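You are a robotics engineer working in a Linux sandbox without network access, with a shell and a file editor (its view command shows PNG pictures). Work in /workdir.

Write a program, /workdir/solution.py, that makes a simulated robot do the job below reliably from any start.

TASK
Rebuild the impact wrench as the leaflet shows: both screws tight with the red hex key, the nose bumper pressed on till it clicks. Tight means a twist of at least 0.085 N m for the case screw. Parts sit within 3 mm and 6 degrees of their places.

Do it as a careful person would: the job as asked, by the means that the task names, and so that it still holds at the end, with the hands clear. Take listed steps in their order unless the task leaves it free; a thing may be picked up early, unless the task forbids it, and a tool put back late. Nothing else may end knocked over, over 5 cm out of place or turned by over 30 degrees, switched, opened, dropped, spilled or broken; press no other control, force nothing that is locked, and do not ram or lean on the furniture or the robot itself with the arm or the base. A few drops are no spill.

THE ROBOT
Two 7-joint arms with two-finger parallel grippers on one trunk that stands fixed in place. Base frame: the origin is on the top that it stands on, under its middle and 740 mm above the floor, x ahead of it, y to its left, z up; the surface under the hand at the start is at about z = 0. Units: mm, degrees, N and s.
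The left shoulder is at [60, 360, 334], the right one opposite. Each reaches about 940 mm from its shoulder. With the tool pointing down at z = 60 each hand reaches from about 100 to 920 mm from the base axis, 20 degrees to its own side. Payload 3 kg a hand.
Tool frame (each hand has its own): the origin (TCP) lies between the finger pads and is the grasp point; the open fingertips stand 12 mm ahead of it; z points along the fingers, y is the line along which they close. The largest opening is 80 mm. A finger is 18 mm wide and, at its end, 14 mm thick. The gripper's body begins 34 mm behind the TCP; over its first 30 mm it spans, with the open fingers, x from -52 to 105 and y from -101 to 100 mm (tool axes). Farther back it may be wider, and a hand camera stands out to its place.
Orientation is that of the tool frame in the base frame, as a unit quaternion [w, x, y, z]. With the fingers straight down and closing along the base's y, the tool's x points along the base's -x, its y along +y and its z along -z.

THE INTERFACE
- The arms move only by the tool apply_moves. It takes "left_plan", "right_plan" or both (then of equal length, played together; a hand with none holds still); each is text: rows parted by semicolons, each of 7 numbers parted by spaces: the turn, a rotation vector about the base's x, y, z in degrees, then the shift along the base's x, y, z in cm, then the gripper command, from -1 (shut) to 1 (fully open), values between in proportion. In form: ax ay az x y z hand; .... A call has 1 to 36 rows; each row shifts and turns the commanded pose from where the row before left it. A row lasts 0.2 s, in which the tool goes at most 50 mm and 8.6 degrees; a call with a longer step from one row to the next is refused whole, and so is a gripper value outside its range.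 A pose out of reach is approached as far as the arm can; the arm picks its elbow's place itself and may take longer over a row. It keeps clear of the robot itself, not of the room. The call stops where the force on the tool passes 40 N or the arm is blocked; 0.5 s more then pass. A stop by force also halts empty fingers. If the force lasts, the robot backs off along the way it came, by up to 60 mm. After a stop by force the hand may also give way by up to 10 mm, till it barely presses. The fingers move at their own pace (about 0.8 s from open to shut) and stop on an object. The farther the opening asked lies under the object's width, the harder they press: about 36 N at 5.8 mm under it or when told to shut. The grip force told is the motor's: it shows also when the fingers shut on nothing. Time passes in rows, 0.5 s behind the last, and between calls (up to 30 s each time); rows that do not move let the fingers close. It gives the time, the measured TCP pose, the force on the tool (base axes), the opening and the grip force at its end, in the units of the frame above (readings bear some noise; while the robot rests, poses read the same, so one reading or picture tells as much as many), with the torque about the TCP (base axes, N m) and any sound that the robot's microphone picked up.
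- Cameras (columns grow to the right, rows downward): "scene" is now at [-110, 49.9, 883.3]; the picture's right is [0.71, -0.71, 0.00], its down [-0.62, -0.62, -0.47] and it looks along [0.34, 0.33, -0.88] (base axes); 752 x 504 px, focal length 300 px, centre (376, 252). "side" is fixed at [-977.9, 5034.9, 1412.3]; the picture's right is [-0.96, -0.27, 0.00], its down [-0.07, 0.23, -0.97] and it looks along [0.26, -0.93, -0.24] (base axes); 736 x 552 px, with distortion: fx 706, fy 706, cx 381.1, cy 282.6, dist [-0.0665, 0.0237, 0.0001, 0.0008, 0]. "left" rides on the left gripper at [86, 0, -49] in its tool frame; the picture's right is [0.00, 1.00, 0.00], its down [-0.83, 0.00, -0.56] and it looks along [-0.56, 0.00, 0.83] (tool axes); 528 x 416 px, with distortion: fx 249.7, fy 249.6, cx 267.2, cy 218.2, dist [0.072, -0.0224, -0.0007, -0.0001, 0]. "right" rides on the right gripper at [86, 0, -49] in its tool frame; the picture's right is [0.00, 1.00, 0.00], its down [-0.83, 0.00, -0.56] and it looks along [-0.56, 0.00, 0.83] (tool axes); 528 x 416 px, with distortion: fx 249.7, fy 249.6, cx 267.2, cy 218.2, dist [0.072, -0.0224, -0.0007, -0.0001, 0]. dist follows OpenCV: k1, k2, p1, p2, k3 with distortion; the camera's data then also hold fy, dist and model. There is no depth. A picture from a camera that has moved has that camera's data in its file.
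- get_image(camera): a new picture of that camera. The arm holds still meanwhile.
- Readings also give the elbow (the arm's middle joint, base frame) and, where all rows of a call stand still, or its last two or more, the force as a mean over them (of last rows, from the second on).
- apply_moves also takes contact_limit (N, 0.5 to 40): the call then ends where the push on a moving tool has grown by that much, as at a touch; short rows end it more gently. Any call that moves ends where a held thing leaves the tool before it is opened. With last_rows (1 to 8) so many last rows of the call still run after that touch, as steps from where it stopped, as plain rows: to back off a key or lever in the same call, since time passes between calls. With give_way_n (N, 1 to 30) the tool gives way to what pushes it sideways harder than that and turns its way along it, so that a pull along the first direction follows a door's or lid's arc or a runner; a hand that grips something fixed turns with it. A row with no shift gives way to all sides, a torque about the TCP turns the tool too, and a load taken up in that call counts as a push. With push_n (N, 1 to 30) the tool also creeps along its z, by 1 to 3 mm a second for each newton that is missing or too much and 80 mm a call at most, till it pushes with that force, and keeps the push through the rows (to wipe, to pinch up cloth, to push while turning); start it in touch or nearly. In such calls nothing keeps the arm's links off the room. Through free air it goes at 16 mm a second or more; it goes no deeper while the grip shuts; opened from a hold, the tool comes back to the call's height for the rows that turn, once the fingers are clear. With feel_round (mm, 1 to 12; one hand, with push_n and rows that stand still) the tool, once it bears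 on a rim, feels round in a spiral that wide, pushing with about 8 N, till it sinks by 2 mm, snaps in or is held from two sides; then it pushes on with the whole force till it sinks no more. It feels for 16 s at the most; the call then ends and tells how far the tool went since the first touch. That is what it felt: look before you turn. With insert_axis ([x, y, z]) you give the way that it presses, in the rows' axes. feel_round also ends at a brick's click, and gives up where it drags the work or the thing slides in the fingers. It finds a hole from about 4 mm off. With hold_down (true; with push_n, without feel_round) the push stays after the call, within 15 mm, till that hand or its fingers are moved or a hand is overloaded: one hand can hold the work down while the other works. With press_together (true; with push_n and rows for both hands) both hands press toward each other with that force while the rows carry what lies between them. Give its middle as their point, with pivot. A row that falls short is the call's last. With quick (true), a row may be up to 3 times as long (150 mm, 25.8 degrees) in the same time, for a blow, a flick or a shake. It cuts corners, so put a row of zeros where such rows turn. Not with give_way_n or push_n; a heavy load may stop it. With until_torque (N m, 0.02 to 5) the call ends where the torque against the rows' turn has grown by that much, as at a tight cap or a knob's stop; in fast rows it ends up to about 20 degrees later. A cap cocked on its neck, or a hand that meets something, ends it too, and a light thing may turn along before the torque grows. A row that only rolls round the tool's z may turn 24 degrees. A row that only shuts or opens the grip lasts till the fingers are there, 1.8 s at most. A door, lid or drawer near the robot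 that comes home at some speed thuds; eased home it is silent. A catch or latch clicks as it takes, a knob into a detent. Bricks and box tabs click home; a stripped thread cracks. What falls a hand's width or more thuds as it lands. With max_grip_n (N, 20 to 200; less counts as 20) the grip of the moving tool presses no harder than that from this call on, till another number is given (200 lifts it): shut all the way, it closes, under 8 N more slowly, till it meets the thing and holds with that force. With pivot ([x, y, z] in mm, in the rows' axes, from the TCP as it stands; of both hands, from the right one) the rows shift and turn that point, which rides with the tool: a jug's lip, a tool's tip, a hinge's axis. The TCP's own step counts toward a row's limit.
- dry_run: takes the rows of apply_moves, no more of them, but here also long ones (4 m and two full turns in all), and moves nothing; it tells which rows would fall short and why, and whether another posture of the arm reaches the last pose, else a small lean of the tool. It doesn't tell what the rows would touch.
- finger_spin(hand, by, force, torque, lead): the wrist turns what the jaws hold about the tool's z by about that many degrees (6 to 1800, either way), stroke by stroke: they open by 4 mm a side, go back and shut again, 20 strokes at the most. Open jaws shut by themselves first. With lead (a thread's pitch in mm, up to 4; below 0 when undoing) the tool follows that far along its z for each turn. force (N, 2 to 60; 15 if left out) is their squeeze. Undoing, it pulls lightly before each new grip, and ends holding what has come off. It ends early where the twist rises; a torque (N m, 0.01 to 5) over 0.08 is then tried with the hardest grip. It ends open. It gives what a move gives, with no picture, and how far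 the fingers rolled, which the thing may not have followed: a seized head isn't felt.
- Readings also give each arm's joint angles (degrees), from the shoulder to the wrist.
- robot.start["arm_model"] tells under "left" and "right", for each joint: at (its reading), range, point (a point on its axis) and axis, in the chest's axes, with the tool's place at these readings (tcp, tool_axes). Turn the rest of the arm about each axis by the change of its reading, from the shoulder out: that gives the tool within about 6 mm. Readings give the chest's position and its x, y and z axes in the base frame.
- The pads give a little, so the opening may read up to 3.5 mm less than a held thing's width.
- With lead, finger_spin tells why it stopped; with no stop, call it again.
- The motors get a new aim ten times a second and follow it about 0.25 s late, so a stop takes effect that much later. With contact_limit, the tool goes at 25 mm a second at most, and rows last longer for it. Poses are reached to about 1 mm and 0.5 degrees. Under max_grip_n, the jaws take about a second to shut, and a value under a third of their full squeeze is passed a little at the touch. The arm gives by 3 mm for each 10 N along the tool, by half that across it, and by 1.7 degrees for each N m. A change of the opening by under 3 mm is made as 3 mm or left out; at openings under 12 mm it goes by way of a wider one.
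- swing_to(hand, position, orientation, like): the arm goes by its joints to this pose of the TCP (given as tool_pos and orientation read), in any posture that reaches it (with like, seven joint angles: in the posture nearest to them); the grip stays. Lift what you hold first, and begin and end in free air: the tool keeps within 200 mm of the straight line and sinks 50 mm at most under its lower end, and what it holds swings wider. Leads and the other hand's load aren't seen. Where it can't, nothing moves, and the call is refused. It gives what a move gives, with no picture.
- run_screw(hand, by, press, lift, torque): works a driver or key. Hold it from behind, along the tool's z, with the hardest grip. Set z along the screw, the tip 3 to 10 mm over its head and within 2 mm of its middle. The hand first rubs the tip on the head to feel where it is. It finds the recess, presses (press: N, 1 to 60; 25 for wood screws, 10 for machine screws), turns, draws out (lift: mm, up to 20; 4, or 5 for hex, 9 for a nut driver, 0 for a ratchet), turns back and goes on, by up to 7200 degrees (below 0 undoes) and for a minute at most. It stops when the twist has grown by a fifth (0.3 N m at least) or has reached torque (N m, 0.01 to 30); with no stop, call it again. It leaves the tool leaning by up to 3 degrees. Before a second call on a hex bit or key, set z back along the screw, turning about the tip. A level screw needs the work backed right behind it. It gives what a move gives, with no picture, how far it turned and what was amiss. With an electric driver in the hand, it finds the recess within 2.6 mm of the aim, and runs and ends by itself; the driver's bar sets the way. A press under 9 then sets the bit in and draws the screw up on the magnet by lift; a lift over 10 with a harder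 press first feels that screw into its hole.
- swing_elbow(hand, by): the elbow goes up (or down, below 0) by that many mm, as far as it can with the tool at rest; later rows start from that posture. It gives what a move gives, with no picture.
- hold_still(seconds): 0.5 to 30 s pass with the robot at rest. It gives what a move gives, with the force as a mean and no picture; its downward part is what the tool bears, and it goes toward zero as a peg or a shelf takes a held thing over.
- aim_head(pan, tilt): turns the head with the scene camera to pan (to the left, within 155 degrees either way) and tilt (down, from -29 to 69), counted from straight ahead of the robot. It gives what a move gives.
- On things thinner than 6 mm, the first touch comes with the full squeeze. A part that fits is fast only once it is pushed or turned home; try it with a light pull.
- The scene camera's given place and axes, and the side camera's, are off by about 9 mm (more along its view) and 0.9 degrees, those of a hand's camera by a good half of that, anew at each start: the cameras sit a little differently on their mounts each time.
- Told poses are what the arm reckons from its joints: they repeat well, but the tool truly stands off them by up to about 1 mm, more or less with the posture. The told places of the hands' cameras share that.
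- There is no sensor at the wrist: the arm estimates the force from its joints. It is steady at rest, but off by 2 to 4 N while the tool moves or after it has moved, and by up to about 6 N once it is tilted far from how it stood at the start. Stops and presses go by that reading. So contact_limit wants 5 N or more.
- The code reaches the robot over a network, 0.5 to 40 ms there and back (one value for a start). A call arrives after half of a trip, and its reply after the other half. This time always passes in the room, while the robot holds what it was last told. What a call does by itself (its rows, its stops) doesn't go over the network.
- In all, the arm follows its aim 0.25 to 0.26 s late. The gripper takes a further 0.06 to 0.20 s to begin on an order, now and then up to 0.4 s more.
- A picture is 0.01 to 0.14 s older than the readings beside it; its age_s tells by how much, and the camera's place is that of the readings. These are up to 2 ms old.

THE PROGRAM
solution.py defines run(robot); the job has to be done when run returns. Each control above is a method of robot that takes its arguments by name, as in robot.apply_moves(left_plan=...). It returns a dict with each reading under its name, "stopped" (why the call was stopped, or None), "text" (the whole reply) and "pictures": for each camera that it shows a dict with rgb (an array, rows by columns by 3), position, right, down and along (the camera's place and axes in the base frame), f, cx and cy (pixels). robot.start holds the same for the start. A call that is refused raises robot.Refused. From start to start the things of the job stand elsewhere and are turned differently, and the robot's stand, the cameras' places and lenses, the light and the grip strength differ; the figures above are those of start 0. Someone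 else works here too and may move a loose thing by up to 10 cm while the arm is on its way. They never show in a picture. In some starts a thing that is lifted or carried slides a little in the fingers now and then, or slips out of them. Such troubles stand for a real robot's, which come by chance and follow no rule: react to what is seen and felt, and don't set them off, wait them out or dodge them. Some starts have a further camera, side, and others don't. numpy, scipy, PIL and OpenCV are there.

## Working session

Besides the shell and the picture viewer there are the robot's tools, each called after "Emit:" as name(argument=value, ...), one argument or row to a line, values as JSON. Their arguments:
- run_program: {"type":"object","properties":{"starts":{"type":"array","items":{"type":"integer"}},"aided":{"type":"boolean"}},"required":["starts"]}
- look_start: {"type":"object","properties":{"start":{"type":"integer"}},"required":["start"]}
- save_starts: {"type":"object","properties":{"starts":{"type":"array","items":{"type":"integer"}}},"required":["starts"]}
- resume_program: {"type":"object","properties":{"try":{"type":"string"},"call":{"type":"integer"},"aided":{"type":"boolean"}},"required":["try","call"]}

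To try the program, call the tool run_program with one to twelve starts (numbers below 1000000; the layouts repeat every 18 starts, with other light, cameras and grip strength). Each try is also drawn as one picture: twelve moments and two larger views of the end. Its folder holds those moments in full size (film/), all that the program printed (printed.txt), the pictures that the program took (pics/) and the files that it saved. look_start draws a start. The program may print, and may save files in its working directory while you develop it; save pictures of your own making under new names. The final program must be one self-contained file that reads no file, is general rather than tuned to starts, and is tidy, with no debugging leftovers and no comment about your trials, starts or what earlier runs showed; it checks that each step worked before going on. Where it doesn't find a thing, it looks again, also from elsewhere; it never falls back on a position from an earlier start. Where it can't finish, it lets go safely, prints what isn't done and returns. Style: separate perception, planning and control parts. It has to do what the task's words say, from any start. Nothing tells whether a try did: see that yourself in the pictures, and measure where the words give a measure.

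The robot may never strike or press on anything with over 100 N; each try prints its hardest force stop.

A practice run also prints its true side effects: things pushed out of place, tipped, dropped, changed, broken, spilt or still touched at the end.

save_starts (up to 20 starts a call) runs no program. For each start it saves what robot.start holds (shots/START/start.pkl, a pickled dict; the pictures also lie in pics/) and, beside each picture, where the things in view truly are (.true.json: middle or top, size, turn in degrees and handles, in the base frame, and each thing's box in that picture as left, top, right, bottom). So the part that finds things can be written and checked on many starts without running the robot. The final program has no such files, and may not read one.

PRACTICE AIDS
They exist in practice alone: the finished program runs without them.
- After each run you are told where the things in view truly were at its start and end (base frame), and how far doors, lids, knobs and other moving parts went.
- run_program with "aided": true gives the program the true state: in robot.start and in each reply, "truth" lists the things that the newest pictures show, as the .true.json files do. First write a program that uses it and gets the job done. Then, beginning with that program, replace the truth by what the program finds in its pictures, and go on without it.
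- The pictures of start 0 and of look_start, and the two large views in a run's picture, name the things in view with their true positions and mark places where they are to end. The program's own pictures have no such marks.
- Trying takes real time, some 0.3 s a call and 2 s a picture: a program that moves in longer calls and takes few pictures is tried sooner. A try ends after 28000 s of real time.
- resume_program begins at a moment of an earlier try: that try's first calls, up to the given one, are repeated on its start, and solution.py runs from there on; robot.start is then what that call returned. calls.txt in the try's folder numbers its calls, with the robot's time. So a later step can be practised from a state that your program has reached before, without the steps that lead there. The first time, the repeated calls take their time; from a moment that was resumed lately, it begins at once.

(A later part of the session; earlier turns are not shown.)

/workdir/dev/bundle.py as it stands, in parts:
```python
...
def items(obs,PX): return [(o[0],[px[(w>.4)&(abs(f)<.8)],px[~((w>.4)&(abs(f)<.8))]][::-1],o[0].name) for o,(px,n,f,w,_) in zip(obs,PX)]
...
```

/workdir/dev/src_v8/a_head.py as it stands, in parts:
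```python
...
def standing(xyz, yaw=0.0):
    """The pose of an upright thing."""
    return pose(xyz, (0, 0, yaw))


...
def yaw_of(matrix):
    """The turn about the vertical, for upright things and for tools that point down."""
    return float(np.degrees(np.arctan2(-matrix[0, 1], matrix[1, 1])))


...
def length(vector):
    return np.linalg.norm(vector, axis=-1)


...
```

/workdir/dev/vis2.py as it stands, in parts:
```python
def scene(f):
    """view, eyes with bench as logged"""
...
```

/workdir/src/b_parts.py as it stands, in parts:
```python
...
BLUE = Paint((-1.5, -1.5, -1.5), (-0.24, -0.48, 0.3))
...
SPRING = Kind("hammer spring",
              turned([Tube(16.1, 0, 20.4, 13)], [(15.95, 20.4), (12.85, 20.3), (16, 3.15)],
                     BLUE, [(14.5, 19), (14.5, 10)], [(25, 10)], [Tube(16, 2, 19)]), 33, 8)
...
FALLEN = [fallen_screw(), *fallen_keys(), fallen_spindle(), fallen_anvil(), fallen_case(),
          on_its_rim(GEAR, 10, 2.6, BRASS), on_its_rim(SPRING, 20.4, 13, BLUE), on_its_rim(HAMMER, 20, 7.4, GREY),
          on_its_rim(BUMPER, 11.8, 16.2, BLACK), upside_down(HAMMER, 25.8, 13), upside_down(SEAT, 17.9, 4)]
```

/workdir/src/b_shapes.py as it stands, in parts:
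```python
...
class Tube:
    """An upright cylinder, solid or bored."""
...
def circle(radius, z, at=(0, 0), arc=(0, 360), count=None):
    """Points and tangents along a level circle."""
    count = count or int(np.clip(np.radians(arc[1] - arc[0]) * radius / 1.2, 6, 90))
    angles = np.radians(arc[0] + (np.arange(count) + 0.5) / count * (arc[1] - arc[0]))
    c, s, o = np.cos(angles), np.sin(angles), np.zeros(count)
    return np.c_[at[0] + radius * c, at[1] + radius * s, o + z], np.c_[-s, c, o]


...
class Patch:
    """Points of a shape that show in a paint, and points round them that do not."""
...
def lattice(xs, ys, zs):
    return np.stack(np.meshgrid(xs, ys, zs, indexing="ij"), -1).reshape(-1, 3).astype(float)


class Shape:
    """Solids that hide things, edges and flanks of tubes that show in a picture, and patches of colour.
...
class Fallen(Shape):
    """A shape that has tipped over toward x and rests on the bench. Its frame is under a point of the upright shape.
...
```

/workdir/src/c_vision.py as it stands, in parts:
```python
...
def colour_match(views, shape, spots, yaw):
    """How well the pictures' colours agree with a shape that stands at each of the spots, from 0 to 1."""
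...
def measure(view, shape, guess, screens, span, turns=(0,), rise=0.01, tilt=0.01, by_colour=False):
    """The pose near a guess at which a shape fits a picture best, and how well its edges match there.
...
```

```bash
cd /workdir; cat src/e_ctrl.py; sed -n 1,260p src/f_work.py
```

```text
# =============================================================================
# Control
# =============================================================================

class Link:
    """The robot, with its newest readings."""

    def __init__(self, robot):
        self.robot = robot
        self.readings = dict(robot.start)
        self.sounds = []

    @property
    def clicked(self):
        return any("snap" in sound or "click" in sound for sound in self.sounds)

    def call(self, name, **arguments):
        reply = getattr(self.robot, name)(**arguments)
        self.readings.update(reply)
        self.sounds += [reply["heard"]] if reply.get("heard") else []
        return reply


class Hand:
    """The moves of one arm and its gripper."""

    def __init__(self, link, side):
        self.link, self.side = link, side
        self.kinematics = Kinematics(link.readings["arm_model"][side], link.readings["chest position"])
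        self.planner = ArmPlanner(self.kinematics)
        self.opening = self.gap
        self.load = None
        self.aimed = self.pose

    def reading(self, name):
        return np.array(self.link.readings[f"{self.side}_{name}"], float)

    @property
    def pose(self):
        w, x, y, z = self.reading("orientation")
        return pose(self.reading("tool_pos"), Rotation.from_quat([x, y, z, w]).as_rotvec(degrees=True))

    @property
    def joints(self):
        return self.reading("joint angles")

    @property
    def gap(self):
        return float(self.reading("finger_gap"))

    @property
    def held_pose(self):
        return self.pose @ inverse(self.load.grip)

    def call(self, name, **arguments):
        """Make a move, and make sure afterwards that what was held is still there."""
        reply = self.link.call(name, **arguments)
        if self.load and (self.gap < max(2, self.load.kind.width - 5) or "left the tool" in (reply["stopped"] or "")):
            load, self.load = self.load, None
            self.set_fingers(load.kind.release)
            raise Gone(load.kind, self.pose)
        return reply

    def shut_on(self, thing):
        """Shut the fingers on a thing. Whether they hold it."""
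        self.set_fingers(0)
        if not -4.5 < self.gap - thing.kind.width < 2 or self.gap < 2:
            self.set_fingers(thing.kind.opening)
            return False
        self.load = Load(thing, inverse(settled(thing, self.pose)))
        return True

    def plan(self, rows):
        """The argument that plays rows of (turn, shift) with the present grip."""
        grip = np.clip(self.opening / 40 - 1, -1, 1)
        text = "; ".join(" ".join(f"{value:.4f}" for value in (*row[:3], *row[3:] / 10, grip)) for row in rows)
        return {f"{self.side}_plan": text}

    def play(self, rows, **options):
        rows = np.array(rows, float).reshape(-1, 6)
        for first in range(0, len(rows), 36):
            reply = self.call("apply_moves", **self.plan(rows[first:first + 36]), **options)
            if reply["stopped"]:
                break
        return reply

    def rows_through(self, targets, step):
        """Rows shift the arm's aim. After a free move that lies nearer to the last target than the reading does."""
        rows, start = [], self.pose
        miss = way_between(start, self.aimed)
        if length(miss[:3]) < 1 and length(miss[3:]) < 1.5:
            start = nudged(start, 0.6 * np.roll(miss, 3))
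        for target, stride in zip(targets, np.broadcast_to(step, len(targets))):
            way = way_between(start, target)
            count = int(max(1, np.ceil(length(way[:3]) / 8), np.ceil(length(way[3:]) / stride)))
            rows += [way / count] * count
            start = target
        return rows

    def glide(self, *targets, step=20.0, **options):
        """Move in straight lines through poses, step mm a row; each leg may have its own step."""
        rows, self.aimed = self.rows_through(targets, step), targets[-1]
        return self.play(rows, **options)

    def settle(self, target):
        """Take out the error that is left at the end of a move, if it is more than the arm's usual one."""
        miss = way_between(self.pose, target)
        if length(miss[:3]) > 0.8 or length(miss[3:]) > 1.1:
            self.glide(target)

    def can_glide(self, *targets):
        rows = np.array(self.rows_through(targets, 40))
        rows = [some.sum(0) for some in np.array_split(rows, min(36, len(rows)))]
        reply = self.link.call("dry_run", **self.plan(rows))
        return "would fall short" not in reply["text"]

    def swing(self, joints, tool=None):
        """Go to a posture joint by joint, in pieces that keep near a straight line."""
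        start, end = self.pose, self.kinematics.tool(joints) if tool is None else tool
        half = (self.joints + joints) / 2
        middle, small = self.kinematics.tool(half)[:3, 3], np.abs(joints - self.joints).max() < 20
        if small or (length(middle - (start + end)[:3, 3] / 2) < 130 and middle[2] > min(start[2, 3], end[2, 3]) - 30):
            x, y, z, w = Rotation.from_matrix(end[:3, :3]).as_quat()
            try:
                reply = self.call("swing_to", hand=self.side, position=end[:3, 3].tolist(),
                                  orientation=[float(v) for v in (w, x, y, z)], like=[float(q) for q in joints])
                if reply["stopped"]:
                    raise Trouble(f"the {self.side} arm was stopped: {reply['stopped']}")
                return
            except self.link.robot.Refused as refusal:
                if small:
                    self.planner.barred.append(joints)
                    raise Trouble(f"the {self.side} arm cannot go that way: {refusal}") from refusal
        self.swing(half)
        self.swing(joints, tool)

    def set_fingers(self, opening, **options):
        self.opening = opening
        return self.play(np.zeros((2, 6)), **options)


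class Mover:
    """Moves the arms through the air, and takes things and puts them down."""

    def __init__(self, robot):
        self.link = Link(robot)
        self.hands = {side: Hand(self.link, side) for side in OTHER}
        self.bench = Bench()
        self.planner = Planner(self.hands, self.bench)
        self.eyes = Eyes(self.link, self.bench)

    def travel(self, hand, joints, tool=None):
        """Take an arm to a posture. Where it can, it carries its load there upright and slowly."""
        way = self.planner.way(hand, joints)
        level = hand.load and self.planner.level_way(hand, way)
        if level and hand.can_glide(*level):
            if hand.glide(*level, step=30)["stopped"]:
                raise Trouble(f"the {hand.side} arm was stopped on its way")
            way = self.planner.way(hand, joints)
        for stop in way[:-1]:
            hand.swing(stop)
        hand.swing(way[-1], tool)

    def park(self, hand, joints=ArmPlanner.PARKS[0]):
        if np.abs(hand.joints - joints).max() > 10:
            self.travel(hand, joints)

    def go(self, reach):
        self.park(self.hands[OTHER[reach.side]], reach.park)
        self.travel(self.hands[reach.side], reach.joints, reach.hover)

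    def rise(self, hand, height):
        """Go up till the fingers, or what they hold, are at that height, or as far as the arm can."""
        lowest = hand.held_pose[2, 3] if hand.load else hand.pose[2, 3] - FINGERTIP
        targets = [raised(hand.pose, share * (height - lowest)) for share in (1, 0.7, 0.4, 0.2)]
        for target in targets if height > lowest + 5 else []:
            if hand.can_glide(target):
                hand.glide(target)
                return

    def inspect(self, hand, thing):
        """Look at a loose thing from above, if the arm can. Whether it is still there."""
        for distance, slant in ((200, 10), (200, 30), (280, 20)):
            reach = self.planner.looking(hand.side, thing.pose[:3, 3], distance + thing.kind.height, slant)
            if reach:
                self.go(reach)
                return self.eyes.find(hand, thing, others=True)
        return True

    def grasp(self, thing, reach):
        """Try one grip. Whether the thing is now held; it is not if it was not where it was thought to be."""
        hand, kind = self.hands[reach.side], thing.kind
        grip = inverse(thing.pose) @ reach.tool
        camera_looks_flat = (reach.tool @ MOUNT)[2, 2] > -0.7
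        if camera_looks_flat and not self.inspect(hand, thing):
            return False
        self.go(reach)
        hand.set_fingers(kind.opening)
        for close in (False, True):
            if close:
                hand.glide(backed_off(thing.pose @ grip, kind.close_look))
            there = self.eyes.find(hand, thing, others=not close)
            tool = thing.pose @ grip
            cost = self.planner.hand_cost([tool, backed_off(tool, 35)], kind.opening, self.bench.room(thing), 1.5)
            if not there or cost is None or length(turn_between(tool, reach.tool)) > 25:
                self.rise(hand, 120)
                return False
        if not hand.can_glide(tool):
            self.rise(hand, 120)
            raise Trouble("the grip is out of reach")
        if not hand.glide(tool, step=5, contact_limit=8)["stopped"]:
            hand.settle(tool)
            if hand.shut_on(thing):
                self.bench.things.remove(thing)
                self.bench.carried.add(kind.part)
                hand.glide(raised(hand.pose, kind.sunk + 5), step=10)
                self.rise(hand, max(120, self.bench.height_at(thing.pose) + 15))
                return True
        hand.glide(backed_off(tool, kind.close_look))
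        self.rise(hand, 120)
        raise Trouble(f"the fingers did not get round the {kind.name}")

    def take(self, thing, seat=None):
        """Take a thing, if need be after getting it, or what is in the way, to a free place. Gives the hand."""
        failed = []
        for _ in range(10):
            if thing not in self.bench.things:
                raise Gone(thing.kind, thing.pose)
            reach = self.planner.taking(thing, seat, failed)
            if reach is None:
                self.make_room(thing, seat, failed)
                continue
            try:
                if self.grasp(thing, reach):
                    return self.hands[reach.side]
            except Trouble:
                failed.append(reach)
        raise Trouble(f"could not take the {thing.kind.name}")

    def make_room(self, thing, seat, failed):
        """Move a thing that cannot be taken for its seat, or else what is in the way of that, to a free place."""
        if seat and thing.kind not in (WASHER, SCREW) and self.planner.taking(thing, None, failed):
            return self.set_down(self.take(thing), seat)
        blocker = self.planner.blocker(thing, failed)
        if blocker is None:
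            self.bench.doubt(thing)
            raise Trouble(f"there is no room for the hand round the {thing.kind.name}")
        self.set_down(self.take(blocker), None)

    def bring(self, hand, seat):
        """Carry the held thing to above its seat. Gives the pose that it is to have there."""
        failed = []
        for _ in range(5):
            reach = self.planner.placing(hand.side, hand.load.thing, hand.load.grip, seat, failed)
            if reach is None:
                break
            try:
                self.go(reach)
                if hand.can_glide(reach.tool):
                    return reach.tool @ inverse(hand.load.grip)
            except Trouble:
                pass
            failed.append(reach)
        raise Trouble(f"could not bring the {hand.load.kind.name} to its place")

    def line_up(self, hand, seat):
        """Hold the thing just over its seat, going by what the camera sees. Gives the tool's pose at the seat."""
        for _ in range(3):
            goal, grip = self.bring(hand, seat), hand.load.grip
            target = self.eyes.aim(hand, goal, seat.landmark)
            if length(turn_between(grip, hand.load.grip)) < 5:
                hand.glide(raised(target, seat.entry + 5), step=10)
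                target = self.eyes.aim(hand, goal, seat.landmark)
            if length(turn_between(grip, hand.load.grip)) < 5:
                hand.glide(raised(target, seat.entry + 3))
                hand.settle(raised(target, seat.entry + 3))
                return target
            self.rise(hand, seat.pose[2, 3] + seat.top + 20)
        raise Trouble(f"the {hand.load.kind.name} keeps turning in the fingers")

    def draw_out(self, hand, seat):
        """Lift the held thing clear of its seat, unless it sticks. A long one may have been levered round: look at it."""
        if hand.glide(raised(hand.pose, max(0, seat.pose[2, 3] + seat.entry + 6 - hand.held_pose[2, 3])), step=6)["stopped"]:
            raise Gone(self.let_go(hand, hand.held_pose).kind, seat.pose)
        views = []
        for _ in range(3 if hand.load.kind in (SCREW, KEY) else 0):
            self.rise(hand, hand.held_pose[2, 3] + 25)
            views.append(self.eyes.look(hand))
        if views:
            self.eyes.refind_grip(views, hand)
        self.rise(hand, seat.pose[2, 3] + seat.top + 10)

    def is_home(self, hand, depth):
        """Whether the held thing has gone down to a depth. It may have slid in the fingers on the way."""
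        if hand.held_pose[2, 3] - depth > 3.5:
            self.eyes.correct_grip(self.eyes.look(hand), hand)
        return -5 < hand.held_pose[2, 3] - depth < 3.5

    def insert(self, hand, seat):
        """Lower the held thing into its seat, slowly where it may touch. Gives its pose there."""
        depth = seat.pose[2, 3]
        for _ in range(3):
            mouth = target = self.line_up(hand, seat)
            if seat.ends:
                foot = (mouth @ inverse(hand.load.grip))[:3, 3]
                miss = min(moved(self.bench.plate, seat.ends) - foot, key=length) * (1, 1, 0)
                target = shifted(mouth, miss * min(1, 4 / length(miss)))
            hand.glide(raised(mouth, max(seat.entry - 4, 4)), raised(target, 4), raised(target, -3),
                       step=(1.3, 2.5, 1.0), contact_limit=6)
            if hand.held_pose[2, 3] - depth > 2:
                hand.play(np.zeros((5, 6)), push_n=7, insert_axis=[0, 0, -1])
            if not self.is_home(hand, depth):
                hand.play(np.zeros((3, 6)), push_n=10, feel_round=3, insert_axis=[0, 0, -1])
            if self.is_home(hand, depth):
                return standing((*hand.held_pose[:2, 3], depth), yaw_of(hand.held_pose))
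            self.draw_out(hand, seat)
        raise Trouble(f"the {hand.load.kind.name} does not go in")

    def let_go(self, hand, where):
        """Open the fingers and lift them clear. Gives the thing that they held."""
        thing, hand.load = hand.load.thing, None
        thing.pose = where
        hand.set_fingers(thing.kind.release)
        hand.glide(raised(hand.pose, 15), step=8)
        self.rise(hand, max(125, self.bench.height_at(where) + 25, where[2, 3] + thing.kind.height + 25))
        return thing

    def put(self, hand, seat):
        """Leave the held thing loose at a place on the bench or in its holder."""
        thing = self.let_go(hand, self.insert(hand, seat))
        self.bench.things.append(thing)
        if not self.eyes.find(hand, thing):
            raise Gone(thing.kind, thing.pose)

    def spare_seat(self, hand, then=None):
        seat = self.planner.spare_seat(hand, then)
        if seat is None:
            raise Trouble(f"there is no free place for the {hand.load.kind.name}")
        return seat

    def set_down(self, hand, then):
        self.put(hand, self.spare_seat(hand, then))

    def lay_down(self, hand):
        """Lower the held thing, however it lies in the fingers, till it meets a free place of the bench."""
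        kind = hand.load.kind
        for seat in self.planner.free_places(hand.side, hand.load.thing):
            reach = self.planner.hovering([hand.side], raised(seat.pose, kind.height + 40))
            if reach:
                self.go(reach)
                hand.glide(raised(reach.tool, FINGERTIP - reach.tool[2, 3]), step=3, contact_limit=6)
                self.let_go(hand, seat.pose)
                raise Gone(kind, seat.pose)

    def pass_over(self, giver):
        """Hand a fallen part to the other hand, which takes it by its top. Gives that hand."""
        kind, taker = giver.load.kind, self.hands[OTHER[giver.side]]
        give = self.planner.meeting(giver.side, kind, giver.load.grip)
        if give is None:
            raise Trouble("the hands cannot meet")
        take = give.partner
        self.go(give)
        self.travel(taker, take.joints, take.hover)
        taker.set_fingers(kind.part.opening)
        passed = Thing(kind.part, giver.held_pose @ kind.shape.rest)
        stopped = taker.glide(backed_off(take.tool, 40), take.tool, step=(20, 5), contact_limit=8)["stopped"]
        if stopped or not taker.shut_on(passed):
            taker.glide(take.hover)
            raise Trouble(f"the {kind.name} could not be passed on")
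        passed.pose, giver.load = None, None
        giver.set_fingers(kind.opening)
        giver.glide(backed_off(giver.pose, 90), step=10)
        return taker

    def stand_up(self, hand):
        """Turn a fallen part upright with the hand that holds it, and lower it to a free place. Gives that place."""
        reach = self.planner.righting(hand.side, hand.load.kind, hand.load.grip)
        if reach is None:
            raise Trouble(f"the {hand.load.kind.name} cannot be stood up")
        self.go(reach)
        hand.glide(raised(reach.tool, 25))
        hand.glide(reach.tool, step=2.5, contact_limit=8)
        return standing((*hand.held_pose[:2, 3], 0))

    def take_fallen(self, thing, seat):
        """Get a fallen part upright into a hand. Where that grip won't do for its seat, stand it on a free place."""
        hand = self.take(thing, seat)
        if thing.kind.handy:
            where = self.stand_up(hand)
        else:
            hand = self.pass_over(hand)
            if (thing.kind.period or not thing.kind.part.period) and self.planner.can_place(hand, seat):
                return hand
            where = self.insert(hand, self.spare_seat(hand, seat))
        raise Gone(self.let_go(hand, where).kind, where)

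    def put_back(self):
        """Leave what the hands hold where it was taken from, or else on the bench."""
        for hand in self.hands.values():
```

```bash
cd /workdir; sed -n 261,500p src/f_work.py; cat dev/side4.py; cat dev/pre.py
```

```text
            try:
                if hand.load:
                    self.put(hand, self.spare_seat(hand) if hand.load.thing.pose is None else home_of(hand.load.thing))
            except Trouble:
                if hand.load:
                    self.lay_down(hand)


class Worker(Mover):
    """Does the steps of the job."""

    SPOTS = [("left", 400, 400), ("left", 390, 100), ("left", 190, -60), ("left", 270, -330),
             ("right", 400, -280), ("right", 380, -20), ("right", 180, 150), ("right", 280, 400)]
    OUTSKIRTS = [("left", 300, 620), ("left", 600, 480), ("left", 100, 100), ("right", 600, -450), ("right", 330, -560)]
    TWIST = 0.15

    def __init__(self, robot):
        super().__init__(robot)
        self.key_home = KEY_HOME

    def views_of(self, spots, slant=0):
        """Pictures of places on the bench, from high above."""
        views = []
        for side, x, y in spots:
            hand, reach = self.hands[side], self.planner.looking(side, (x, y, 0), 340, slant)
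            if reach:
                self.go(reach)
                if hand.gap < 70:
                    hand.set_fingers(80)
                views.append(self.eyes.look(hand))
        return views

    def calibrate(self, hand):
        """Picture the plate from three sides, turning only the last joint, to true the hand's camera."""
        for height in (110, 135):
            reach = self.planner.hovering([hand.side], raised(self.bench.plate, height))
            if reach:
                self.park(self.hands[OTHER[hand.side]], reach.park)
                views = []
                for roll in sorted((-160, -45, 75), reverse=hand.joints[6] > -45):
                    self.travel(hand, np.r_[reach.joints[:6], roll])
                    views.append(self.eyes.look(hand))
                if self.eyes.true_camera(views):
                    return
        raise Trouble(f"the {hand.side} camera does not show the motor's plate well")

    def survey(self):
        """Learn how the cameras sit and where all things are."""
        views = self.views_of(self.SPOTS)
        for camera in self.eyes.cameras.values():
            self.eyes.place_camera([view for view in views if view.source is camera])
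        if not self.eyes.find_fixtures(views):
            views += self.views_of(self.SPOTS, slant=20)
            if not self.eyes.find_fixtures(views):
                raise Trouble("the jig, the rack or the leaflet is not to be seen")
        for side in ("right", "left"):
            self.calibrate(self.hands[side])
        self.eyes.take_stock(views)
        self.search()
        rack_yaw = yaw_of(self.bench.fixtures[RACK])
        for washer in self.bench.loose(WASHER):
            self.bench.fixtures[STAND] = standing((*washer.pose[:2, 3], 0), rack_yaw)
        for key in self.bench.loose(KEY):
            self.key_home = replace(KEY_HOME, pose=standing(KEY_HOLE, yaw_of(key.pose) - rack_yaw))

    def look_round(self, place, slant=0):
        """Take stock of the bench round a place."""
        x, y = place[:2, 3]
        sides = sorted(self.hands, key=lambda side: self.planner.bias(side, place))
        views = self.views_of([(sides[0], x, y)], slant) or self.views_of([(sides[1], x, y)], slant)
        return self.eyes.take_stock(views) if views else []

    def search(self, place=None):
        """Look for the parts that are missing: round the place where one was last, then all over the bench."""
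        rounds = [partial(self.look_round, place)] if place is not None else []
        rounds += [lambda spots=spots, slant=slant: self.eyes.take_stock(self.views_of(spots, slant))
                   for spots, slant in ((self.SPOTS, 0), (self.OUTSKIRTS, 10), (self.SPOTS, 20))]
        for look in rounds:
            for lead in look()[:2] if self.bench.missing() else []:
                if self.bench.missing():
                    self.look_round(lead, 10)

    def fetch(self, kind, seat):
        """Have a part of a kind in a grip that suits a seat. Gives the hand."""
        for hand in self.hands.values():
            if hand.load and hand.load.kind is kind and self.planner.can_place(hand, seat):
                return hand
        self.put_back()
        if not self.bench.loose(kind):
            self.search()
        thing = min(self.bench.loose(kind), key=lambda thing: apart(thing.pose, seat.pose), default=None)
        if thing is None:
            raise Trouble(f"the {kind.name} is not to be seen")
        return self.take_fallen(thing, seat) if thing.kind.fallen else self.take(thing, seat)

    def confirm(self, hand, kind, where):
        """Look, from several sides if need be, whether a part sits at a pose. If so, gives it as a fitted thing."""
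        seen = self.eyes.seated(hand, kind, where)
        for bearing in (90, 210):
            reach = seen is None and self.planner.looking(hand.side, where[:3, 3], kind.height + 190, 30,
                                                          yaw_of(hand.pose) + bearing + np.array([0, -30, 30]))
            if reach:
                self.go(reach)
                seen = self.eyes.seated(hand, kind, where)
        if seen is None:
            return None
        self.bench.things.append(Thing(kind, seen, fitted=True))
        return self.bench.things[-1]

    def leave_seated(self, hand, seat, where):
        """Let go of a part in its seat, and make sure that it sits there. Gives the part."""
        kind = self.let_go(hand, where).kind
        thing = self.confirm(hand, kind, raised(where, -seat.drop))
        if thing is None:
            raise Gone(kind, where)
        return thing

    def fit(self, kind, seat):
        """Put a part in its seat, unless it has got there by itself. If it sits askew, put it in once more."""
        seat = self.bench.resolve(seat)
        hand = self.hands["left" if seat.pose[1, 3] > 0 else "right"]
        thing = kind in self.bench.missing() and self.confirm(hand, kind, raised(seat.pose, -seat.drop))
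        for _ in range(2):
            if thing and seat.admits(thing.pose):
                return
            if thing:
                thing.fitted = False
            hand = self.fetch(kind, seat)
            thing = self.leave_seated(hand, seat, self.insert(hand, seat))

    def tighten(self, seat):
        """Turn a screw in with the key till the twist rises. A key that jams beside the head feels alike, so do it twice."""
        seat, stops = self.bench.resolve(seat), 0
        for _ in range(30):
            hand = self.fetch(KEY, seat)
            self.line_up(hand, seat)
            reply = hand.call("run_screw", hand=hand.side, by=4000, press=10, lift=5, torque=self.TWIST)
            end = hand.pose
            hand.glide(backed_off(end, 10), step=4)
            self.draw_out(hand, seat)
            tip = end @ inverse(hand.load.grip)
            if "no room" in (reply["stopped"] or ""):
                seat = replace(seat, cramped=hand.side)
            if reply.get("turned", 0) > 100:
                stops = 0
            if "twist" in (reply["stopped"] or "") and 6 < seat.pose[2, 3] - tip[2, 3] < 17 and apart(tip, seat.pose) < 8:
                stops += 1
            if stops == 2:
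                return
        raise Trouble("a screw does not come tight")

    def return_key(self):
        seat = self.bench.resolve(self.key_home)
        if not any(key.kind is KEY and apart(key.pose, seat.pose) < 10 for key in self.bench.loose()):
            self.put(self.fetch(KEY, seat), seat)

    def press_bumper(self):
        """Put the bumper over the nose, and press on its rim with the fingertips, harder each time, till it clicks."""
        seat = self.bench.resolve(NOSE)
        if BUMPER not in self.bench.missing():
            hand = self.fetch(BUMPER, seat)
            self.link.sounds.clear()
            self.let_go(hand, self.insert(hand, seat))
        reach = self.planner.hovering(list(OTHER), raised(seat.pose, 60), 45)
        if reach is None:
            raise Trouble("the nose is out of reach")
        hand = self.hands[reach.side]
        self.go(reach)
        hand.set_fingers(BUMPER.width - 8)
        above = self.eyes.drift(self.eyes.look(hand), seat.landmark, [(BUMPER.shape, seat.pose)]) @ reach.tool
        rim = raised(above, BUMPER.height + FINGERTIP - 60)
        hand.glide(raised(rim, 14), raised(rim, -3), step=(10, 1.2), contact_limit=6)
        for force in (16, 22, 29):
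            if not self.link.clicked:
                hand.play(np.zeros((8, 6)), push_n=force)
        if not self.link.clicked:
            hand.glide(raised(rim, -14), step=0.5, contact_limit=36)
        hand.glide(above, step=10)
        if not (self.link.clicked and self.confirm(hand, BUMPER, seat.pose)):
            raise Trouble("the nose bumper does not click on")

    def persist(self, step):
        """Do a step. After a mishap, put things in order and do it again."""
        mishap = None
        for _ in range(8):
            try:
                if isinstance(mishap, Gone):
                    for hand in self.hands.values():
                        self.rise(hand, 130)
                    self.search(mishap.place)
                elif mishap:
                    self.put_back()
                return step()
            except (Gone, Trouble) as error:
                mishap = error
        raise Trouble(str(mishap))

    def withdraw(self):
        """Let go of what is still held, and lift the hands clear."""
        for move in (self.put_back, *(partial(self.rise, hand, 330) for hand in self.hands.values())):
            try:
                move()
            except (Gone, Trouble) as error:
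                print(f"While leaving: {error}")

    def steps(self):
        """The job, as words and what does them."""
        return [("find the parts", self.survey),
                *((f"fit a {kind.name}", partial(self.fit, kind, seat)) for kind, seat in ASSEMBLY),
                *(("tighten a case screw", partial(self.tighten, seat)) for seat in SCREW_HEADS),
                ("put the key back", self.return_key),
                ("press the nose bumper on", self.press_bumper)]


def run(robot):
    worker = Worker(robot)
    steps = worker.steps()
    try:
        while steps:
            worker.persist(steps[0][1])
            steps.pop(0)
    except Trouble as trouble:
        print(f"Stopped because {trouble}. Not done: {'; '.join(words for words, _ in steps)}.")
    worker.withdraw()
exec(open('/workdir/dev/pre.py').read())
K=[k for k in FALLEN if k.part is SPRING][0]; items=[]
def mk(h,r,bore,fl):
    t=Tube(r,0,h,bore); return Fallen(Shape([t],[circle(rim,z) for rim in (r,bore) for z in (0,h)],[t]*fl,K.shape.whole.patches),90,0,(0,0,h/2),range(0,180,15),range(-30,31,6))
M={'now':K.shape,'21.5':mk(21.6,15.9,13,1),'22':mk(22,16,12.9,1),'21n':mk(21,15.9,13,0)}
for run,lo,hi in (('044_start95',199,216),('044_start94',194,212),('044_start95',390,410)):
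  for f in sorted(glob.glob('/workdir/runs/%s/*.pkl'%run)):
    if not lo<int(os.path.basename(f)[:4])<hi: continue
    v,E,H=scene(f); T=[t for t in v.d['truth'] if t['name']=='hammer spring']
    if not T or T[0]['tilt']!=90: continue
    c=np.array(T[0]['centre'])*(1,1,0); o=[]
    for n,s in M.items():
        w,m=measure(v,s,standing(c,0),[],3,range(-90,90,6),by_colour=False); cc=colour_match([v],s,w[None,:3,3],yaw_of(w))[0]
        o.append('%s m%.2f c%.2f d%.1f y%.0f'%(n,m,cc,length(w[:3,3]-c),yaw_of(w)))
        if n=='now' and len(items)<4: p=s.patches[0]; items.append((v,drawn(v,s,w)+[v.project(moved(w,p.inside)),v.project(moved(w,p.outside))],v.name[:4]))
    w,m=measure(v,SPRING.shape,standing(c,0),[],6,by_colour=True)
    print(v.name[:9],' | '.join(o),'| up m%.2f c%.2f'%(m,colour_match([v],SPRING.shape,w[None,:3,3],0)[0]))
overlay(items,cols=4,cell=280)
for f in ('src/a_head.py','src/b_shapes.py','src/b_parts.py','src/c_vision.py','src/c_eyes.py','src/d_plan.py','dev/vis.py'): exec(open('/workdir/'+f).read())
KINDS={k.name:k for k in COUNTS}
def tpose(t): return standing((*t['centre'][:2],t['foot_top_z'][0]),t['yaw'] if KINDS[t['name']].period else 0)
def truths(V):
    T={}
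    for v in V:
        for t in v.d.get('truth',[]):
            if not any(length(np.subtract(t['centre'],o['centre']))<5 for o in T.setdefault(t['name'],[])): T[t['name']].append(t)
    return T
exec(open('/workdir/dev/vis2.py').read())
KINDS.update({k.name:k for k in FALLEN[::-1]})
```

```bash
cd /workdir; cat > dev/side5.py <<'EOF'
exec(open('/workdir/dev/pre.py').read())
K=[k for k in FALLEN if k.part is SPRING][0]; items=[]
def mk(h,r,bore,fl,new=True):
    radius,height=16.5,20.4
    inside=K.shape.whole.patches[0].inside
    outside = np.r_[lattice([0], [-radius - 5, radius + 5], [0.2*height, 0.8*height]),
                    lattice([-0.8*radius], [0], [-0.6 * radius, height + 0.6 * radius])]
    t=Tube(r,0,h,bore); return Fallen(Shape([t],[circle(rim,z) for rim in (r,bore) for z in (0,h)],[t]*fl,[Patch(BLUE,inside,outside)]),90,0,(0,0,h/2),range(0,180,15),range(-30,31,6))
M={'now':K.shape,'a':mk(20.4,16.3,13,1),'b':mk(20.4,15.8,13,1),'c':mk(21,15.7,12.8,1)}
for run,lo,hi in (('044_start95',199,216),('044_start94',194,212),('044_start95',390,410)):
  for f in sorted(glob.glob('/workdir/runs/%s/*.pkl'%run)):
    if not lo<int(os.path.basename(f)[:4])<hi: continue
    v,E,H=scene(f); T=[t for t in v.d['truth'] if t['name']=='hammer spring']
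    if not T or T[0]['tilt']!=90: continue
    c=np.array(T[0]['centre'])*(1,1,0); o=[]
    for n,s in M.items():
        w,m=measure(v,s,standing(c,0),[],3,range(-90,90,6),by_colour=False); cc=colour_match([v],s,w[None,:3,3],yaw_of(w))[0]
        o.append('%s m%.2f c%.2f d%.1f'%(n,m,cc,length(w[:3,3]-c)))
    w,m=measure(v,SPRING.shape,standing(c,0),[],6,by_colour=True)
    print(v.name[:9],' | '.join(o),'| up m%.2f c%.2f'%(m,colour_match([v],SPRING.shape,w[None,:3,3],0)[0]))
EOF
python3 dev/side5.py
```

```text
0203_sear now m0.75 c1.00 d0.8 | a m0.75 c1.00 d0.8 | b m0.79 c1.00 d0.6 | c m0.74 c1.00 d0.7 | up m0.34 c0.48
0205_find now m0.54 c1.00 d1.5 | a m0.54 c1.00 d1.5 | b m0.64 c1.00 d1.3 | c m0.61 c1.00 d1.7 | up m0.25 c0.75
0209_find now m0.38 c0.50 d0.8 | a m0.38 c0.83 d0.8 | b m0.48 c0.83 d0.6 | c m0.44 c0.83 d0.8 | up m0.44 c0.71
0214_find now m0.37 c1.00 d1.4 | a m0.37 c1.00 d1.4 | b m0.42 c0.83 d0.4 | c m0.41 c1.00 d0.7 | up m0.40 c0.94
0197_sear now m0.69 c1.00 d2.3 | a m0.69 c1.00 d2.3 | b m0.71 c1.00 d2.3 | c m0.69 c1.00 d2.6 | up m0.47 c0.50
0199_find now m0.45 c1.00 d1.4 | a m0.45 c1.00 d1.4 | b m0.55 c1.00 d1.4 | c m0.52 c1.00 d1.4 | up m0.33 c0.69
0203_find now m0.55 c0.50 d1.1 | a m0.55 c0.99 d1.1 | b m0.54 c0.83 d1.2 | c m0.52 c1.00 d1.4 | up m0.49 c0.75
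0205_find now m0.58 c0.69 d1.4 | a m0.58 c1.00 d1.4 | b m0.49 c1.00 d1.7 | c m0.42 c1.00 d1.9 | up m0.40 c0.75
0395_sear now m0.69 c1.00 d1.0 | a m0.69 c1.00 d1.0 | b m0.74 c1.00 d1.3 | c m0.68 c1.00 d1.5 | up m0.35 c0.50
0397_find now m0.58 c1.00 d0.8 | a m0.58 c1.00 d0.8 | b m0.62 c1.00 d0.6 | c m0.58 c1.00 d0.4 | up m0.30 c0.69
0401_find now m0.44 c0.75 d1.6 | a m0.44 c0.98 d1.6 | b m0.47 c0.83 d0.7 | c m0.47 c0.83 d1.0 | up m0.38 c0.91
0403_find now m0.49 c0.50 d1.7 | a m0.49 c1.00 d1.7 | b m0.43 c1.00 d1.2 | c m0.37 c1.00 d1.5 | up m0.31 c0.87
```

```bash
cd /workdir; sed -n 1,360p src/d_plan.py
```

```text
# =============================================================================
# Planning
# =============================================================================

def joint_turns(axis, angles):
    """Rotation matrices about y or z, one for each angle."""
    c, s = np.cos(np.radians(angles)), np.sin(np.radians(angles))
    o, i = np.zeros_like(c), np.ones_like(c)
    rows = [c, o, s, o, i, o, -s, o, c] if axis == "y" else [c, -s, o, s, c, o, o, o, i]
    return np.stack(rows, -1).reshape(np.shape(angles) + (3, 3))


class Kinematics:
    """One arm. With all joints at zero it points straight up, its axes along z and y in turn."""

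    AXES = "zyzyzyz"

    def __init__(self, model, chest):
        frame, points, signs = np.eye(4), [], []
        for point, axis, reading, name in zip(model["point"], model["axis"], model["at"], self.AXES):
            points.append(moved(frame, point))
            signs.append(np.sign((frame[:3, :3] @ axis)["xyz".index(name)]))
            undo = pose(point, -reading * np.array(axis) / length(axis)) @ pose(-np.array(point))
            frame = frame @ undo
        self.signs = np.array(signs)
        self.range = np.array(model["range"], float)
        self.shoulder = points[0] + chest
        flat = np.array([1, 0, 1])
        self.upper = (points[3] - points[0]) * flat
        self.fore = (points[5] - points[3]) * flat
        self.wrist = (moved(frame, model["tcp"]) - points[5]) * flat

    def links(self, joints):
        """Orientations and origins of the seven links, for many postures. The last is the tool."""
        angles = np.atleast_2d(joints) * self.signs
        turn, place, links = np.eye(3), np.tile(self.shoulder, (len(angles), 1)), []
        for index, axis in enumerate(self.AXES):
            offset = {3: self.upper, 4: self.fore, 6: self.wrist}.get(index)
            if offset is not None:
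                place = place + turn @ offset
            turn = turn @ joint_turns(axis, angles[:, index])
            links.append((turn, place))
        return links

    def tool(self, joints):
        turn, place = self.links(joints)[6]
        matrix = pose(place[0])
        matrix[:3, :3] = turn[0]
        return matrix

    def margin(self, joints):
        """How far the nearest joint is from its end."""
        return np.minimum(joints - self.range[:, 0], self.range[:, 1] - joints).min(-1)

    def postures(self, tool, step=3.0):
        """The postures that reach a pose, sampled along the range of the last joint."""
        q7 = np.arange(self.range[6, 0] + 1, self.range[6, 1], step) * self.signs[6]
        hand = tool[:3, :3] @ joint_turns("z", -q7)
        back = np.einsum("nji,nj->ni", hand, self.shoulder - (tool[:3, 3] - hand @ self.wrist))
        upper, fore = length(self.upper), length(self.fore)
        straight = np.arctan2(self.upper[0], self.upper[2]) - np.arctan2(self.fore[0], self.fore[2])
        found = []
        with np.errstate(invalid="ignore", divide="ignore"):
            bend = np.arccos((length(back) ** 2 - upper ** 2 - fore ** 2) / (2 * upper * fore))
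            q4 = np.degrees(straight + bend)
            seen = -joint_turns("y", -q4) @ self.upper - self.fore
            spread = np.arccos(seen[:, 2] / np.hypot(back[:, 0], back[:, 2]))
            for side in (1, -1):
                q6 = np.degrees(side * spread - np.arctan2(back[:, 0], back[:, 2]))
                level = np.einsum("nij,nj->ni", joint_turns("y", q6), back)
                q5 = np.degrees(np.arctan2(0, seen[:, 0]) - np.arctan2(level[:, 1], level[:, 0]))
                lower = joint_turns("y", q4) @ joint_turns("z", q5) @ joint_turns("y", q6)
                arm = hand @ lower.transpose(0, 2, 1)
                for lean in (1, -1):
                    q1 = np.degrees(np.arctan2(lean * arm[:, 1, 2], lean * arm[:, 0, 2]))
                    q2 = lean * np.degrees(np.arccos(arm[:, 2, 2]))
                    q3 = np.degrees(np.arctan2(lean * arm[:, 2, 1], -lean * arm[:, 2, 0]))
                    found.append(np.stack([q1, q2, q3, q4, wrapped(q5), wrapped(q6), q7], -1) * self.signs)
            found = np.concatenate(found)
            return found[self.margin(found) > 1]

    def follow(self, joints, tool):
        """The posture that the arm slides into on a straight way to a pose, or None."""
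        joints = np.array(joints, float)
        for _ in range(150):
            links = self.links(joints)
            now = self.tool(joints)
            error = np.r_[tool[:3, 3] - now[:3, 3], 200 * np.radians(turn_between(now, tool))]
            if length(error) < 0.3:
                return joints
            axes = np.array([turn[0][:, "xyz".index(name)] for (turn, _), name in zip(links, self.AXES)])
            axes *= self.signs[:, None]
            arms = now[:3, 3] - np.array([place[0] for _, place in links])
            jacobian = np.r_[np.cross(axes, arms).T, 200 * axes.T]
            error *= min(1, 20 / length(error))
            joints += np.degrees(jacobian.T @ np.linalg.solve(jacobian @ jacobian.T + 25 * np.eye(6), error))
            if self.margin(joints) < 0.5:
                return None
        return None


def along(start, end, radius, count):
    return [(*point, radius) for point in np.linspace(start, end, count)]


# Spheres (x, y, z, radius) that cover the links, in the links' own frames.
LINK_SPHERES = {
    0: along((0, 0, -270), (0, 0, -60), 65, 5) + along((0, -70, 0), (0, 70, 0), 62, 3),
    2: along((0, 0, 110), (0, 0, 240), 62, 3) + along((82, -55, 316), (82, 55, 316), 58, 3),
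    4: along((0, 0, -290), (0, 0, -190), 58, 3) + along((0, -5, 0), (0, 80, 0), 50, 3)
       + along((0, 70, -140), (0, 85, -70), 35, 2),
    5: along((-88, 0, -35), (-88, 0, 60), 48, 3),
    6: along((0, -80, -85), (0, 80, -85), 27, 7) + along((0, -82, -55), (0, 82, -55), 25, 7)
       + along((-33, 0, -62), (88, 0, -55), 22, 5) + along((0, -65, -120), (0, 65, -120), 26, 2)
       + along((0, -40, -12), (0, 40, -12), 24, 3),
}
FINGERTIP = 12.0
PALM = 34.0


def box_points(low, high, step=7.0):
    """Points on the faces of a box."""
    ticks = [np.linspace(a, b, int(np.ceil((b - a) / step)) + 1) for a, b in zip(low, high)]
    grid = np.stack(np.meshgrid(*ticks), -1).reshape(-1, 3)
    return grid[(np.isclose(grid, low) | np.isclose(grid, high)).any(1)]


def finger_boxes(gap):
    """Boxes (low corner, high corner) round the fingers, in the tool frame."""
    half = gap / 2
    one = [((-9, half, -8), (9, half + 14, FINGERTIP)), ((-10.5, half, -PALM), (10.5, half + 26, -8))]
    return one + [((a[0], -b[1], a[2]), (b[0], -a[1], b[2])) for a, b in one]


HAND_BODY = np.concatenate([box_points((-24, -102, -62), (24, 102, -PALM), 10),
                            box_points((-53, -20, -62), (-24, 20, -42), 10),
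                            box_points((64, -18, -62), (94, 18, -PALM), 10),
                            box_points((94, -18, -70), (108, 18, -50), 10)])


def hand_points(gap):
    return np.concatenate([HAND_BODY] + [box_points(*box) for box in finger_boxes(gap)])


class Room:
    """What stands on the bench, as upright columns with rounded corners."""

    def __init__(self, columns):
        self.columns = np.array(columns, float).reshape(-1, 7)

    def distance(self, points, far=60.0):
        """From each point to the nearest column, or far if none is nearer."""
        flat = points.reshape(-1, 3)
        nearest = np.full(len(flat), float(far))
        low, high = flat.min(0), flat.max(0)
        for x, y, yaw, half_x, half_y, radius, top in self.columns:
            reach = np.hypot(half_x, half_y) + radius + far
            if top + far < low[2] or np.any(low[:2] > (x + reach, y + reach)) or np.any(high[:2] < (x - reach, y - reach)):
                continue
            c, s, _ = heading(yaw)
            dx, dy, over = flat[:, 0] - x, flat[:, 1] - y, flat[:, 2] - top
            u, v = np.abs(c * dx + s * dy) - half_x, np.abs(c * dy - s * dx) - half_y
            aside = np.hypot(np.maximum(u, 0), np.maximum(v, 0)) + np.minimum(np.maximum(u, v), 0) - radius
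            gap = np.hypot(np.maximum(aside, 0), np.maximum(over, 0)) + np.minimum(np.maximum(aside, over), 0)
            nearest = np.minimum(nearest, gap)
        return nearest.reshape(points.shape[:-1])


@dataclass(eq=False)
class Thing:
    kind: Kind
    pose: np.ndarray
    fitted: bool = False


class Load:
    """A thing in the fingers: its pose in the tool frame when it was taken, and its slide since then."""

    def __init__(self, thing, taken):
        self.thing, self.kind, self.taken, self.slide = thing, thing.kind, taken, np.zeros(6)
        self.touch = pose((0, 0, 6), (0, np.degrees(np.arctan2(-taken[0, 2], -taken[2, 2])), 0))

    def place(self, slide):
        """Its pose in the tool frame after a slide. The slide's origin is where the pads touch, its z points down."""
        return self.touch @ pose(slide[:3], slide[3:]) @ inverse(self.touch) @ self.taken

    @property
    def grip(self):
        """The pose of the tool in the thing's frame."""
        return inverse(self.place(self.slide))


class Bench:
    """What is known of the places of things. A thing that a hand holds is not among them."""

    # Loose things may get moved, so ways through the air keep above the tallest of them.
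    COVER = Room([(350, 50, 0, 300, 600, 0, 92)])
    # The wall behind the bench, the posts at its ends and what stands on the next benches.
    SHED = [(840, 0, 0, 100, 3000, 0, 3000), *((840, y, 0, 200, 300, 0, 3000) for y in (1000, -1000)),
            *((400, y, 0, 500, 450, 0, 260) for y in (1400, -1400))]
    FAR_SIDE = [(720 + 8.5 * step, 50, 0, 220 - 8.5 * step, 650, 0, 33 * (step + 1)) for step in range(8)]

    def __init__(self):
        self.fixtures = {}
        self.things = []
        self.carried = set()    # the kinds that have been in the fingers, and so may have fallen
        self.doubted = []       # the things that may have been seen wrongly

    @property
    def plate(self):
        return self.fixtures[JIG]

    def resolve(self, seat):
        """A seat that is given in the frame of its base, in the robot's frame."""
        where = next((where for shape, where in self.shapes(*self.loose()) if shape is seat.base), self.plate)
        return replace(seat, pose=where @ seat.pose, landmark=(seat.base, where))

    def loose(self, kind=None):
        return [thing for thing in self.things if not thing.fitted and kind in (None, thing.kind.part)]

    def doubt(self, thing):
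        self.things.remove(thing)
        self.doubted.append(thing)

    def missing(self):
        return [kind for kind, count in COUNTS.items() if sum(thing.kind.part is kind for thing in self.things) < count]

    def height_at(self, where, within=50):
        """The top of the parts that stand near a place."""
        return max([thing.pose[2, 3] + thing.kind.height for thing in self.things if apart(thing.pose, where) < within], default=0)

    def shapes(self, *without):
        """The shapes and poses of all that stands on the bench."""
        return [*self.fixtures.items(), *((thing.kind.shape, thing.pose) for thing in self.things if thing not in without)]

    def screens(self, where, *without):
        """The shapes and poses of what may hide a place from a hand's camera."""
        return [(shape, at) for shape, at in self.shapes(*without) if apart(at, where) < shape.reach + 90 and shape is not LEAFLET]

    def room(self, *without):
        """All that is in the way. Till the leaflet is found, the whole far side of the bench counts as taken.

        What the things that are left out stand on counts as a little lower, so that the fingers may come near to it.
        """
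        feet = [thing.pose[2, 3] for thing in without if thing in self.things]
        columns = [(*column[:6], column[6] - 3 * any(abs(column[6] - foot) < 0.6 for foot in feet))
                   for shape, where in self.shapes(*without) for column in shape.columns(where)]
        return Room(columns + self.SHED + ([] if LEAFLET in self.fixtures else self.FAR_SIDE))


@dataclass
class Seat:
    """Where a thing belongs. It meets the work when its foot is entry above there, and clears all at top."""
    pose: np.ndarray
    entry: float
    top: float
    period: float = 0       # the turn after which the thing fits again; 0 if it fits at any turn
    base: Shape = PLATE     # what the seat is on
    drop: float = 0         # how far the thing sinks once it is let go
    ends: tuple = ()        # points of the plate; it is to end at the nearest, drawing its base along
    straight: bool = False  # whether the fingers have to point along the thing
    cramped: str = ""       # the side of an arm that has no room to work there
    landmark: tuple = None  # the shape and the pose of the base, once they are known

    @property
    def hovers(self):
        return self.top + 22, self.top + 10, max(self.entry + 10, self.top - 25)

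    def admits(self, where):
        """Whether a thing at this pose is near enough to the seat's, and turned as it should be."""
        turn = wrapped(yaw_of(where) - yaw_of(self.pose), self.period) if self.period else 0
        return apart(where, self.pose) < 4 and abs(turn) < 4


def steps_through(stops, step):
    """Postures on the straight lines through these, at most step degrees apart."""
    legs = [np.linspace(a, b, int(np.abs(b - a).max() / step) + 2)[1:] for a, b in zip(stops, stops[1:])]
    return np.concatenate([stops[:1], *legs])


class ArmPlanner:
    """Chooses postures and ways for one arm that keep clear of the room and of the robot."""

    MAST = np.array(along((3, 0, 105), (-135, 0, 830), 26, 28) + along((-60, 0, 100), (60, 0, 100), 26, 5)
                    + [(0, 0, 35, 50)])
    PEDESTALS = Room([(60, y, 0, 0, 0, 91, 141) for y in (360, -360)])
    PARKS = [np.array([turn, -20, -80 - turn, 105, 0, 80, -60.0]) for turn in (40, 10, 70)]

    def __init__(self, kinematics):
        self.kinematics = kinematics
        self.random = np.random.default_rng(0)
        self.barred = []    # postures that the robot has refused to take

    def spheres(self, joints, load=()):
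        """Centres, radii and links of the spheres that cover the arm and its load."""
        links = self.kinematics.links(joints)
        centres, radii, owners = [], [], []
        for index, spheres in LINK_SPHERES.items():
            spheres = np.array(spheres + (list(load) if index == 6 else []), float)
            if index < 6:
                spheres[:, 1] *= self.kinematics.signs[0]
            turn, place = links[index]
            centres.append(np.einsum("nij,kj->nki", turn, spheres[:, :3]) + place[:, None])
            radii.append(spheres[:, 3])
            owners.append(np.full(len(spheres), index))
        return np.concatenate(centres, 1), np.concatenate(radii), np.concatenate(owners)

    def body(self, joints, with_hand=True):
        """The arm as spheres, for the other arm to avoid."""
        centres, radii, owners = self.spheres(joints)
        return np.c_[centres[0], radii][with_hand | (owners < 6)]

    def clearance(self, joints, room, other, load=(), with_hand=True):
        """The smallest gap round the arm in each posture. The robot guards itself, so its gaps count for more."""
        centres, radii, owners = self.spheres(joints, load)
        moving = (owners > 0) & (with_hand | (owners < 6))
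        to_room = np.minimum(room.distance(centres[:, moving], 110), centres[:, moving, 2]) - radii[moving]
        outer, inner = owners >= 5, owners == 0
        own = length(centres[:, outer, None] - centres[:, None, inner]) - radii[outer, None] - radii[inner]
        fixed = np.r_[self.MAST, other + (0, 0, 0, 7)]
        others = length(centres[:, owners > 0, None] - fixed[:, :3]) - radii[owners > 0, None] - fixed[:, 3]
        pedestals = self.PEDESTALS.distance(centres[:, moving], 110) - radii[moving]
        to_robot = np.minimum.reduce([own.min((1, 2)), others.min((1, 2)), pedestals.min(1)])
        return np.minimum(to_room.min(1), to_robot + 12)

    def awkwardness(self, joints):
        """Zero for an arm that lies in one upright plane with its joints far from their ends."""
        joints = np.atleast_2d(joints)
        swivel = np.abs(joints[:, 2]) + np.abs(joints[:, 4])
        stretched = np.maximum(0, 60 - joints[:, 3])
        return 0.15 * swivel + 1.5 * np.maximum(0, 12 - self.kinematics.margin(joints)) + 0.6 * stretched

    def posture_for(self, tools, room, other, now):
        """The cost and the posture from which the arm best slides through these poses in turn, or None."""
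        options = self.kinematics.postures(tools[0])
        for joints in self.barred:
            options = options[np.abs(options - joints)[:, :6].max(1) > 12]
        if not len(options):
            return None
        costs = self.awkwardness(options) + 0.05 * np.abs(options - now).max(1)
        order = np.argsort(costs)[:70]
        gaps = self.clearance(options[order], room, other, with_hand=False)
        order = order[np.argsort(costs[order] + np.maximum(0, 40 - gaps))][:np.count_nonzero(gaps > 12)]
        best = None
        for index in order[np.unique(np.geomspace(1, len(order), 5).astype(int)) - 1] if len(order) else []:
            if best and costs[index] > best[0] - 3:
                break
            way = [options[index]]
            for tool in tools[1:]:
                way.append(self.kinematics.follow(way[-1], tool))
                if way[-1] is None:
                    break
            else:
                gap = self.clearance(np.array(way), room, other, with_hand=False).min()
                strain = self.awkwardness(np.array(way))
                cost = costs[index] + strain.max() - strain[0] + max(0, 40 - gap) + 3 * max(0, 22 - gap)
                if gap > 12 and (best is None or cost < best[0]):
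                    best = (cost, way[0])
        return best
```

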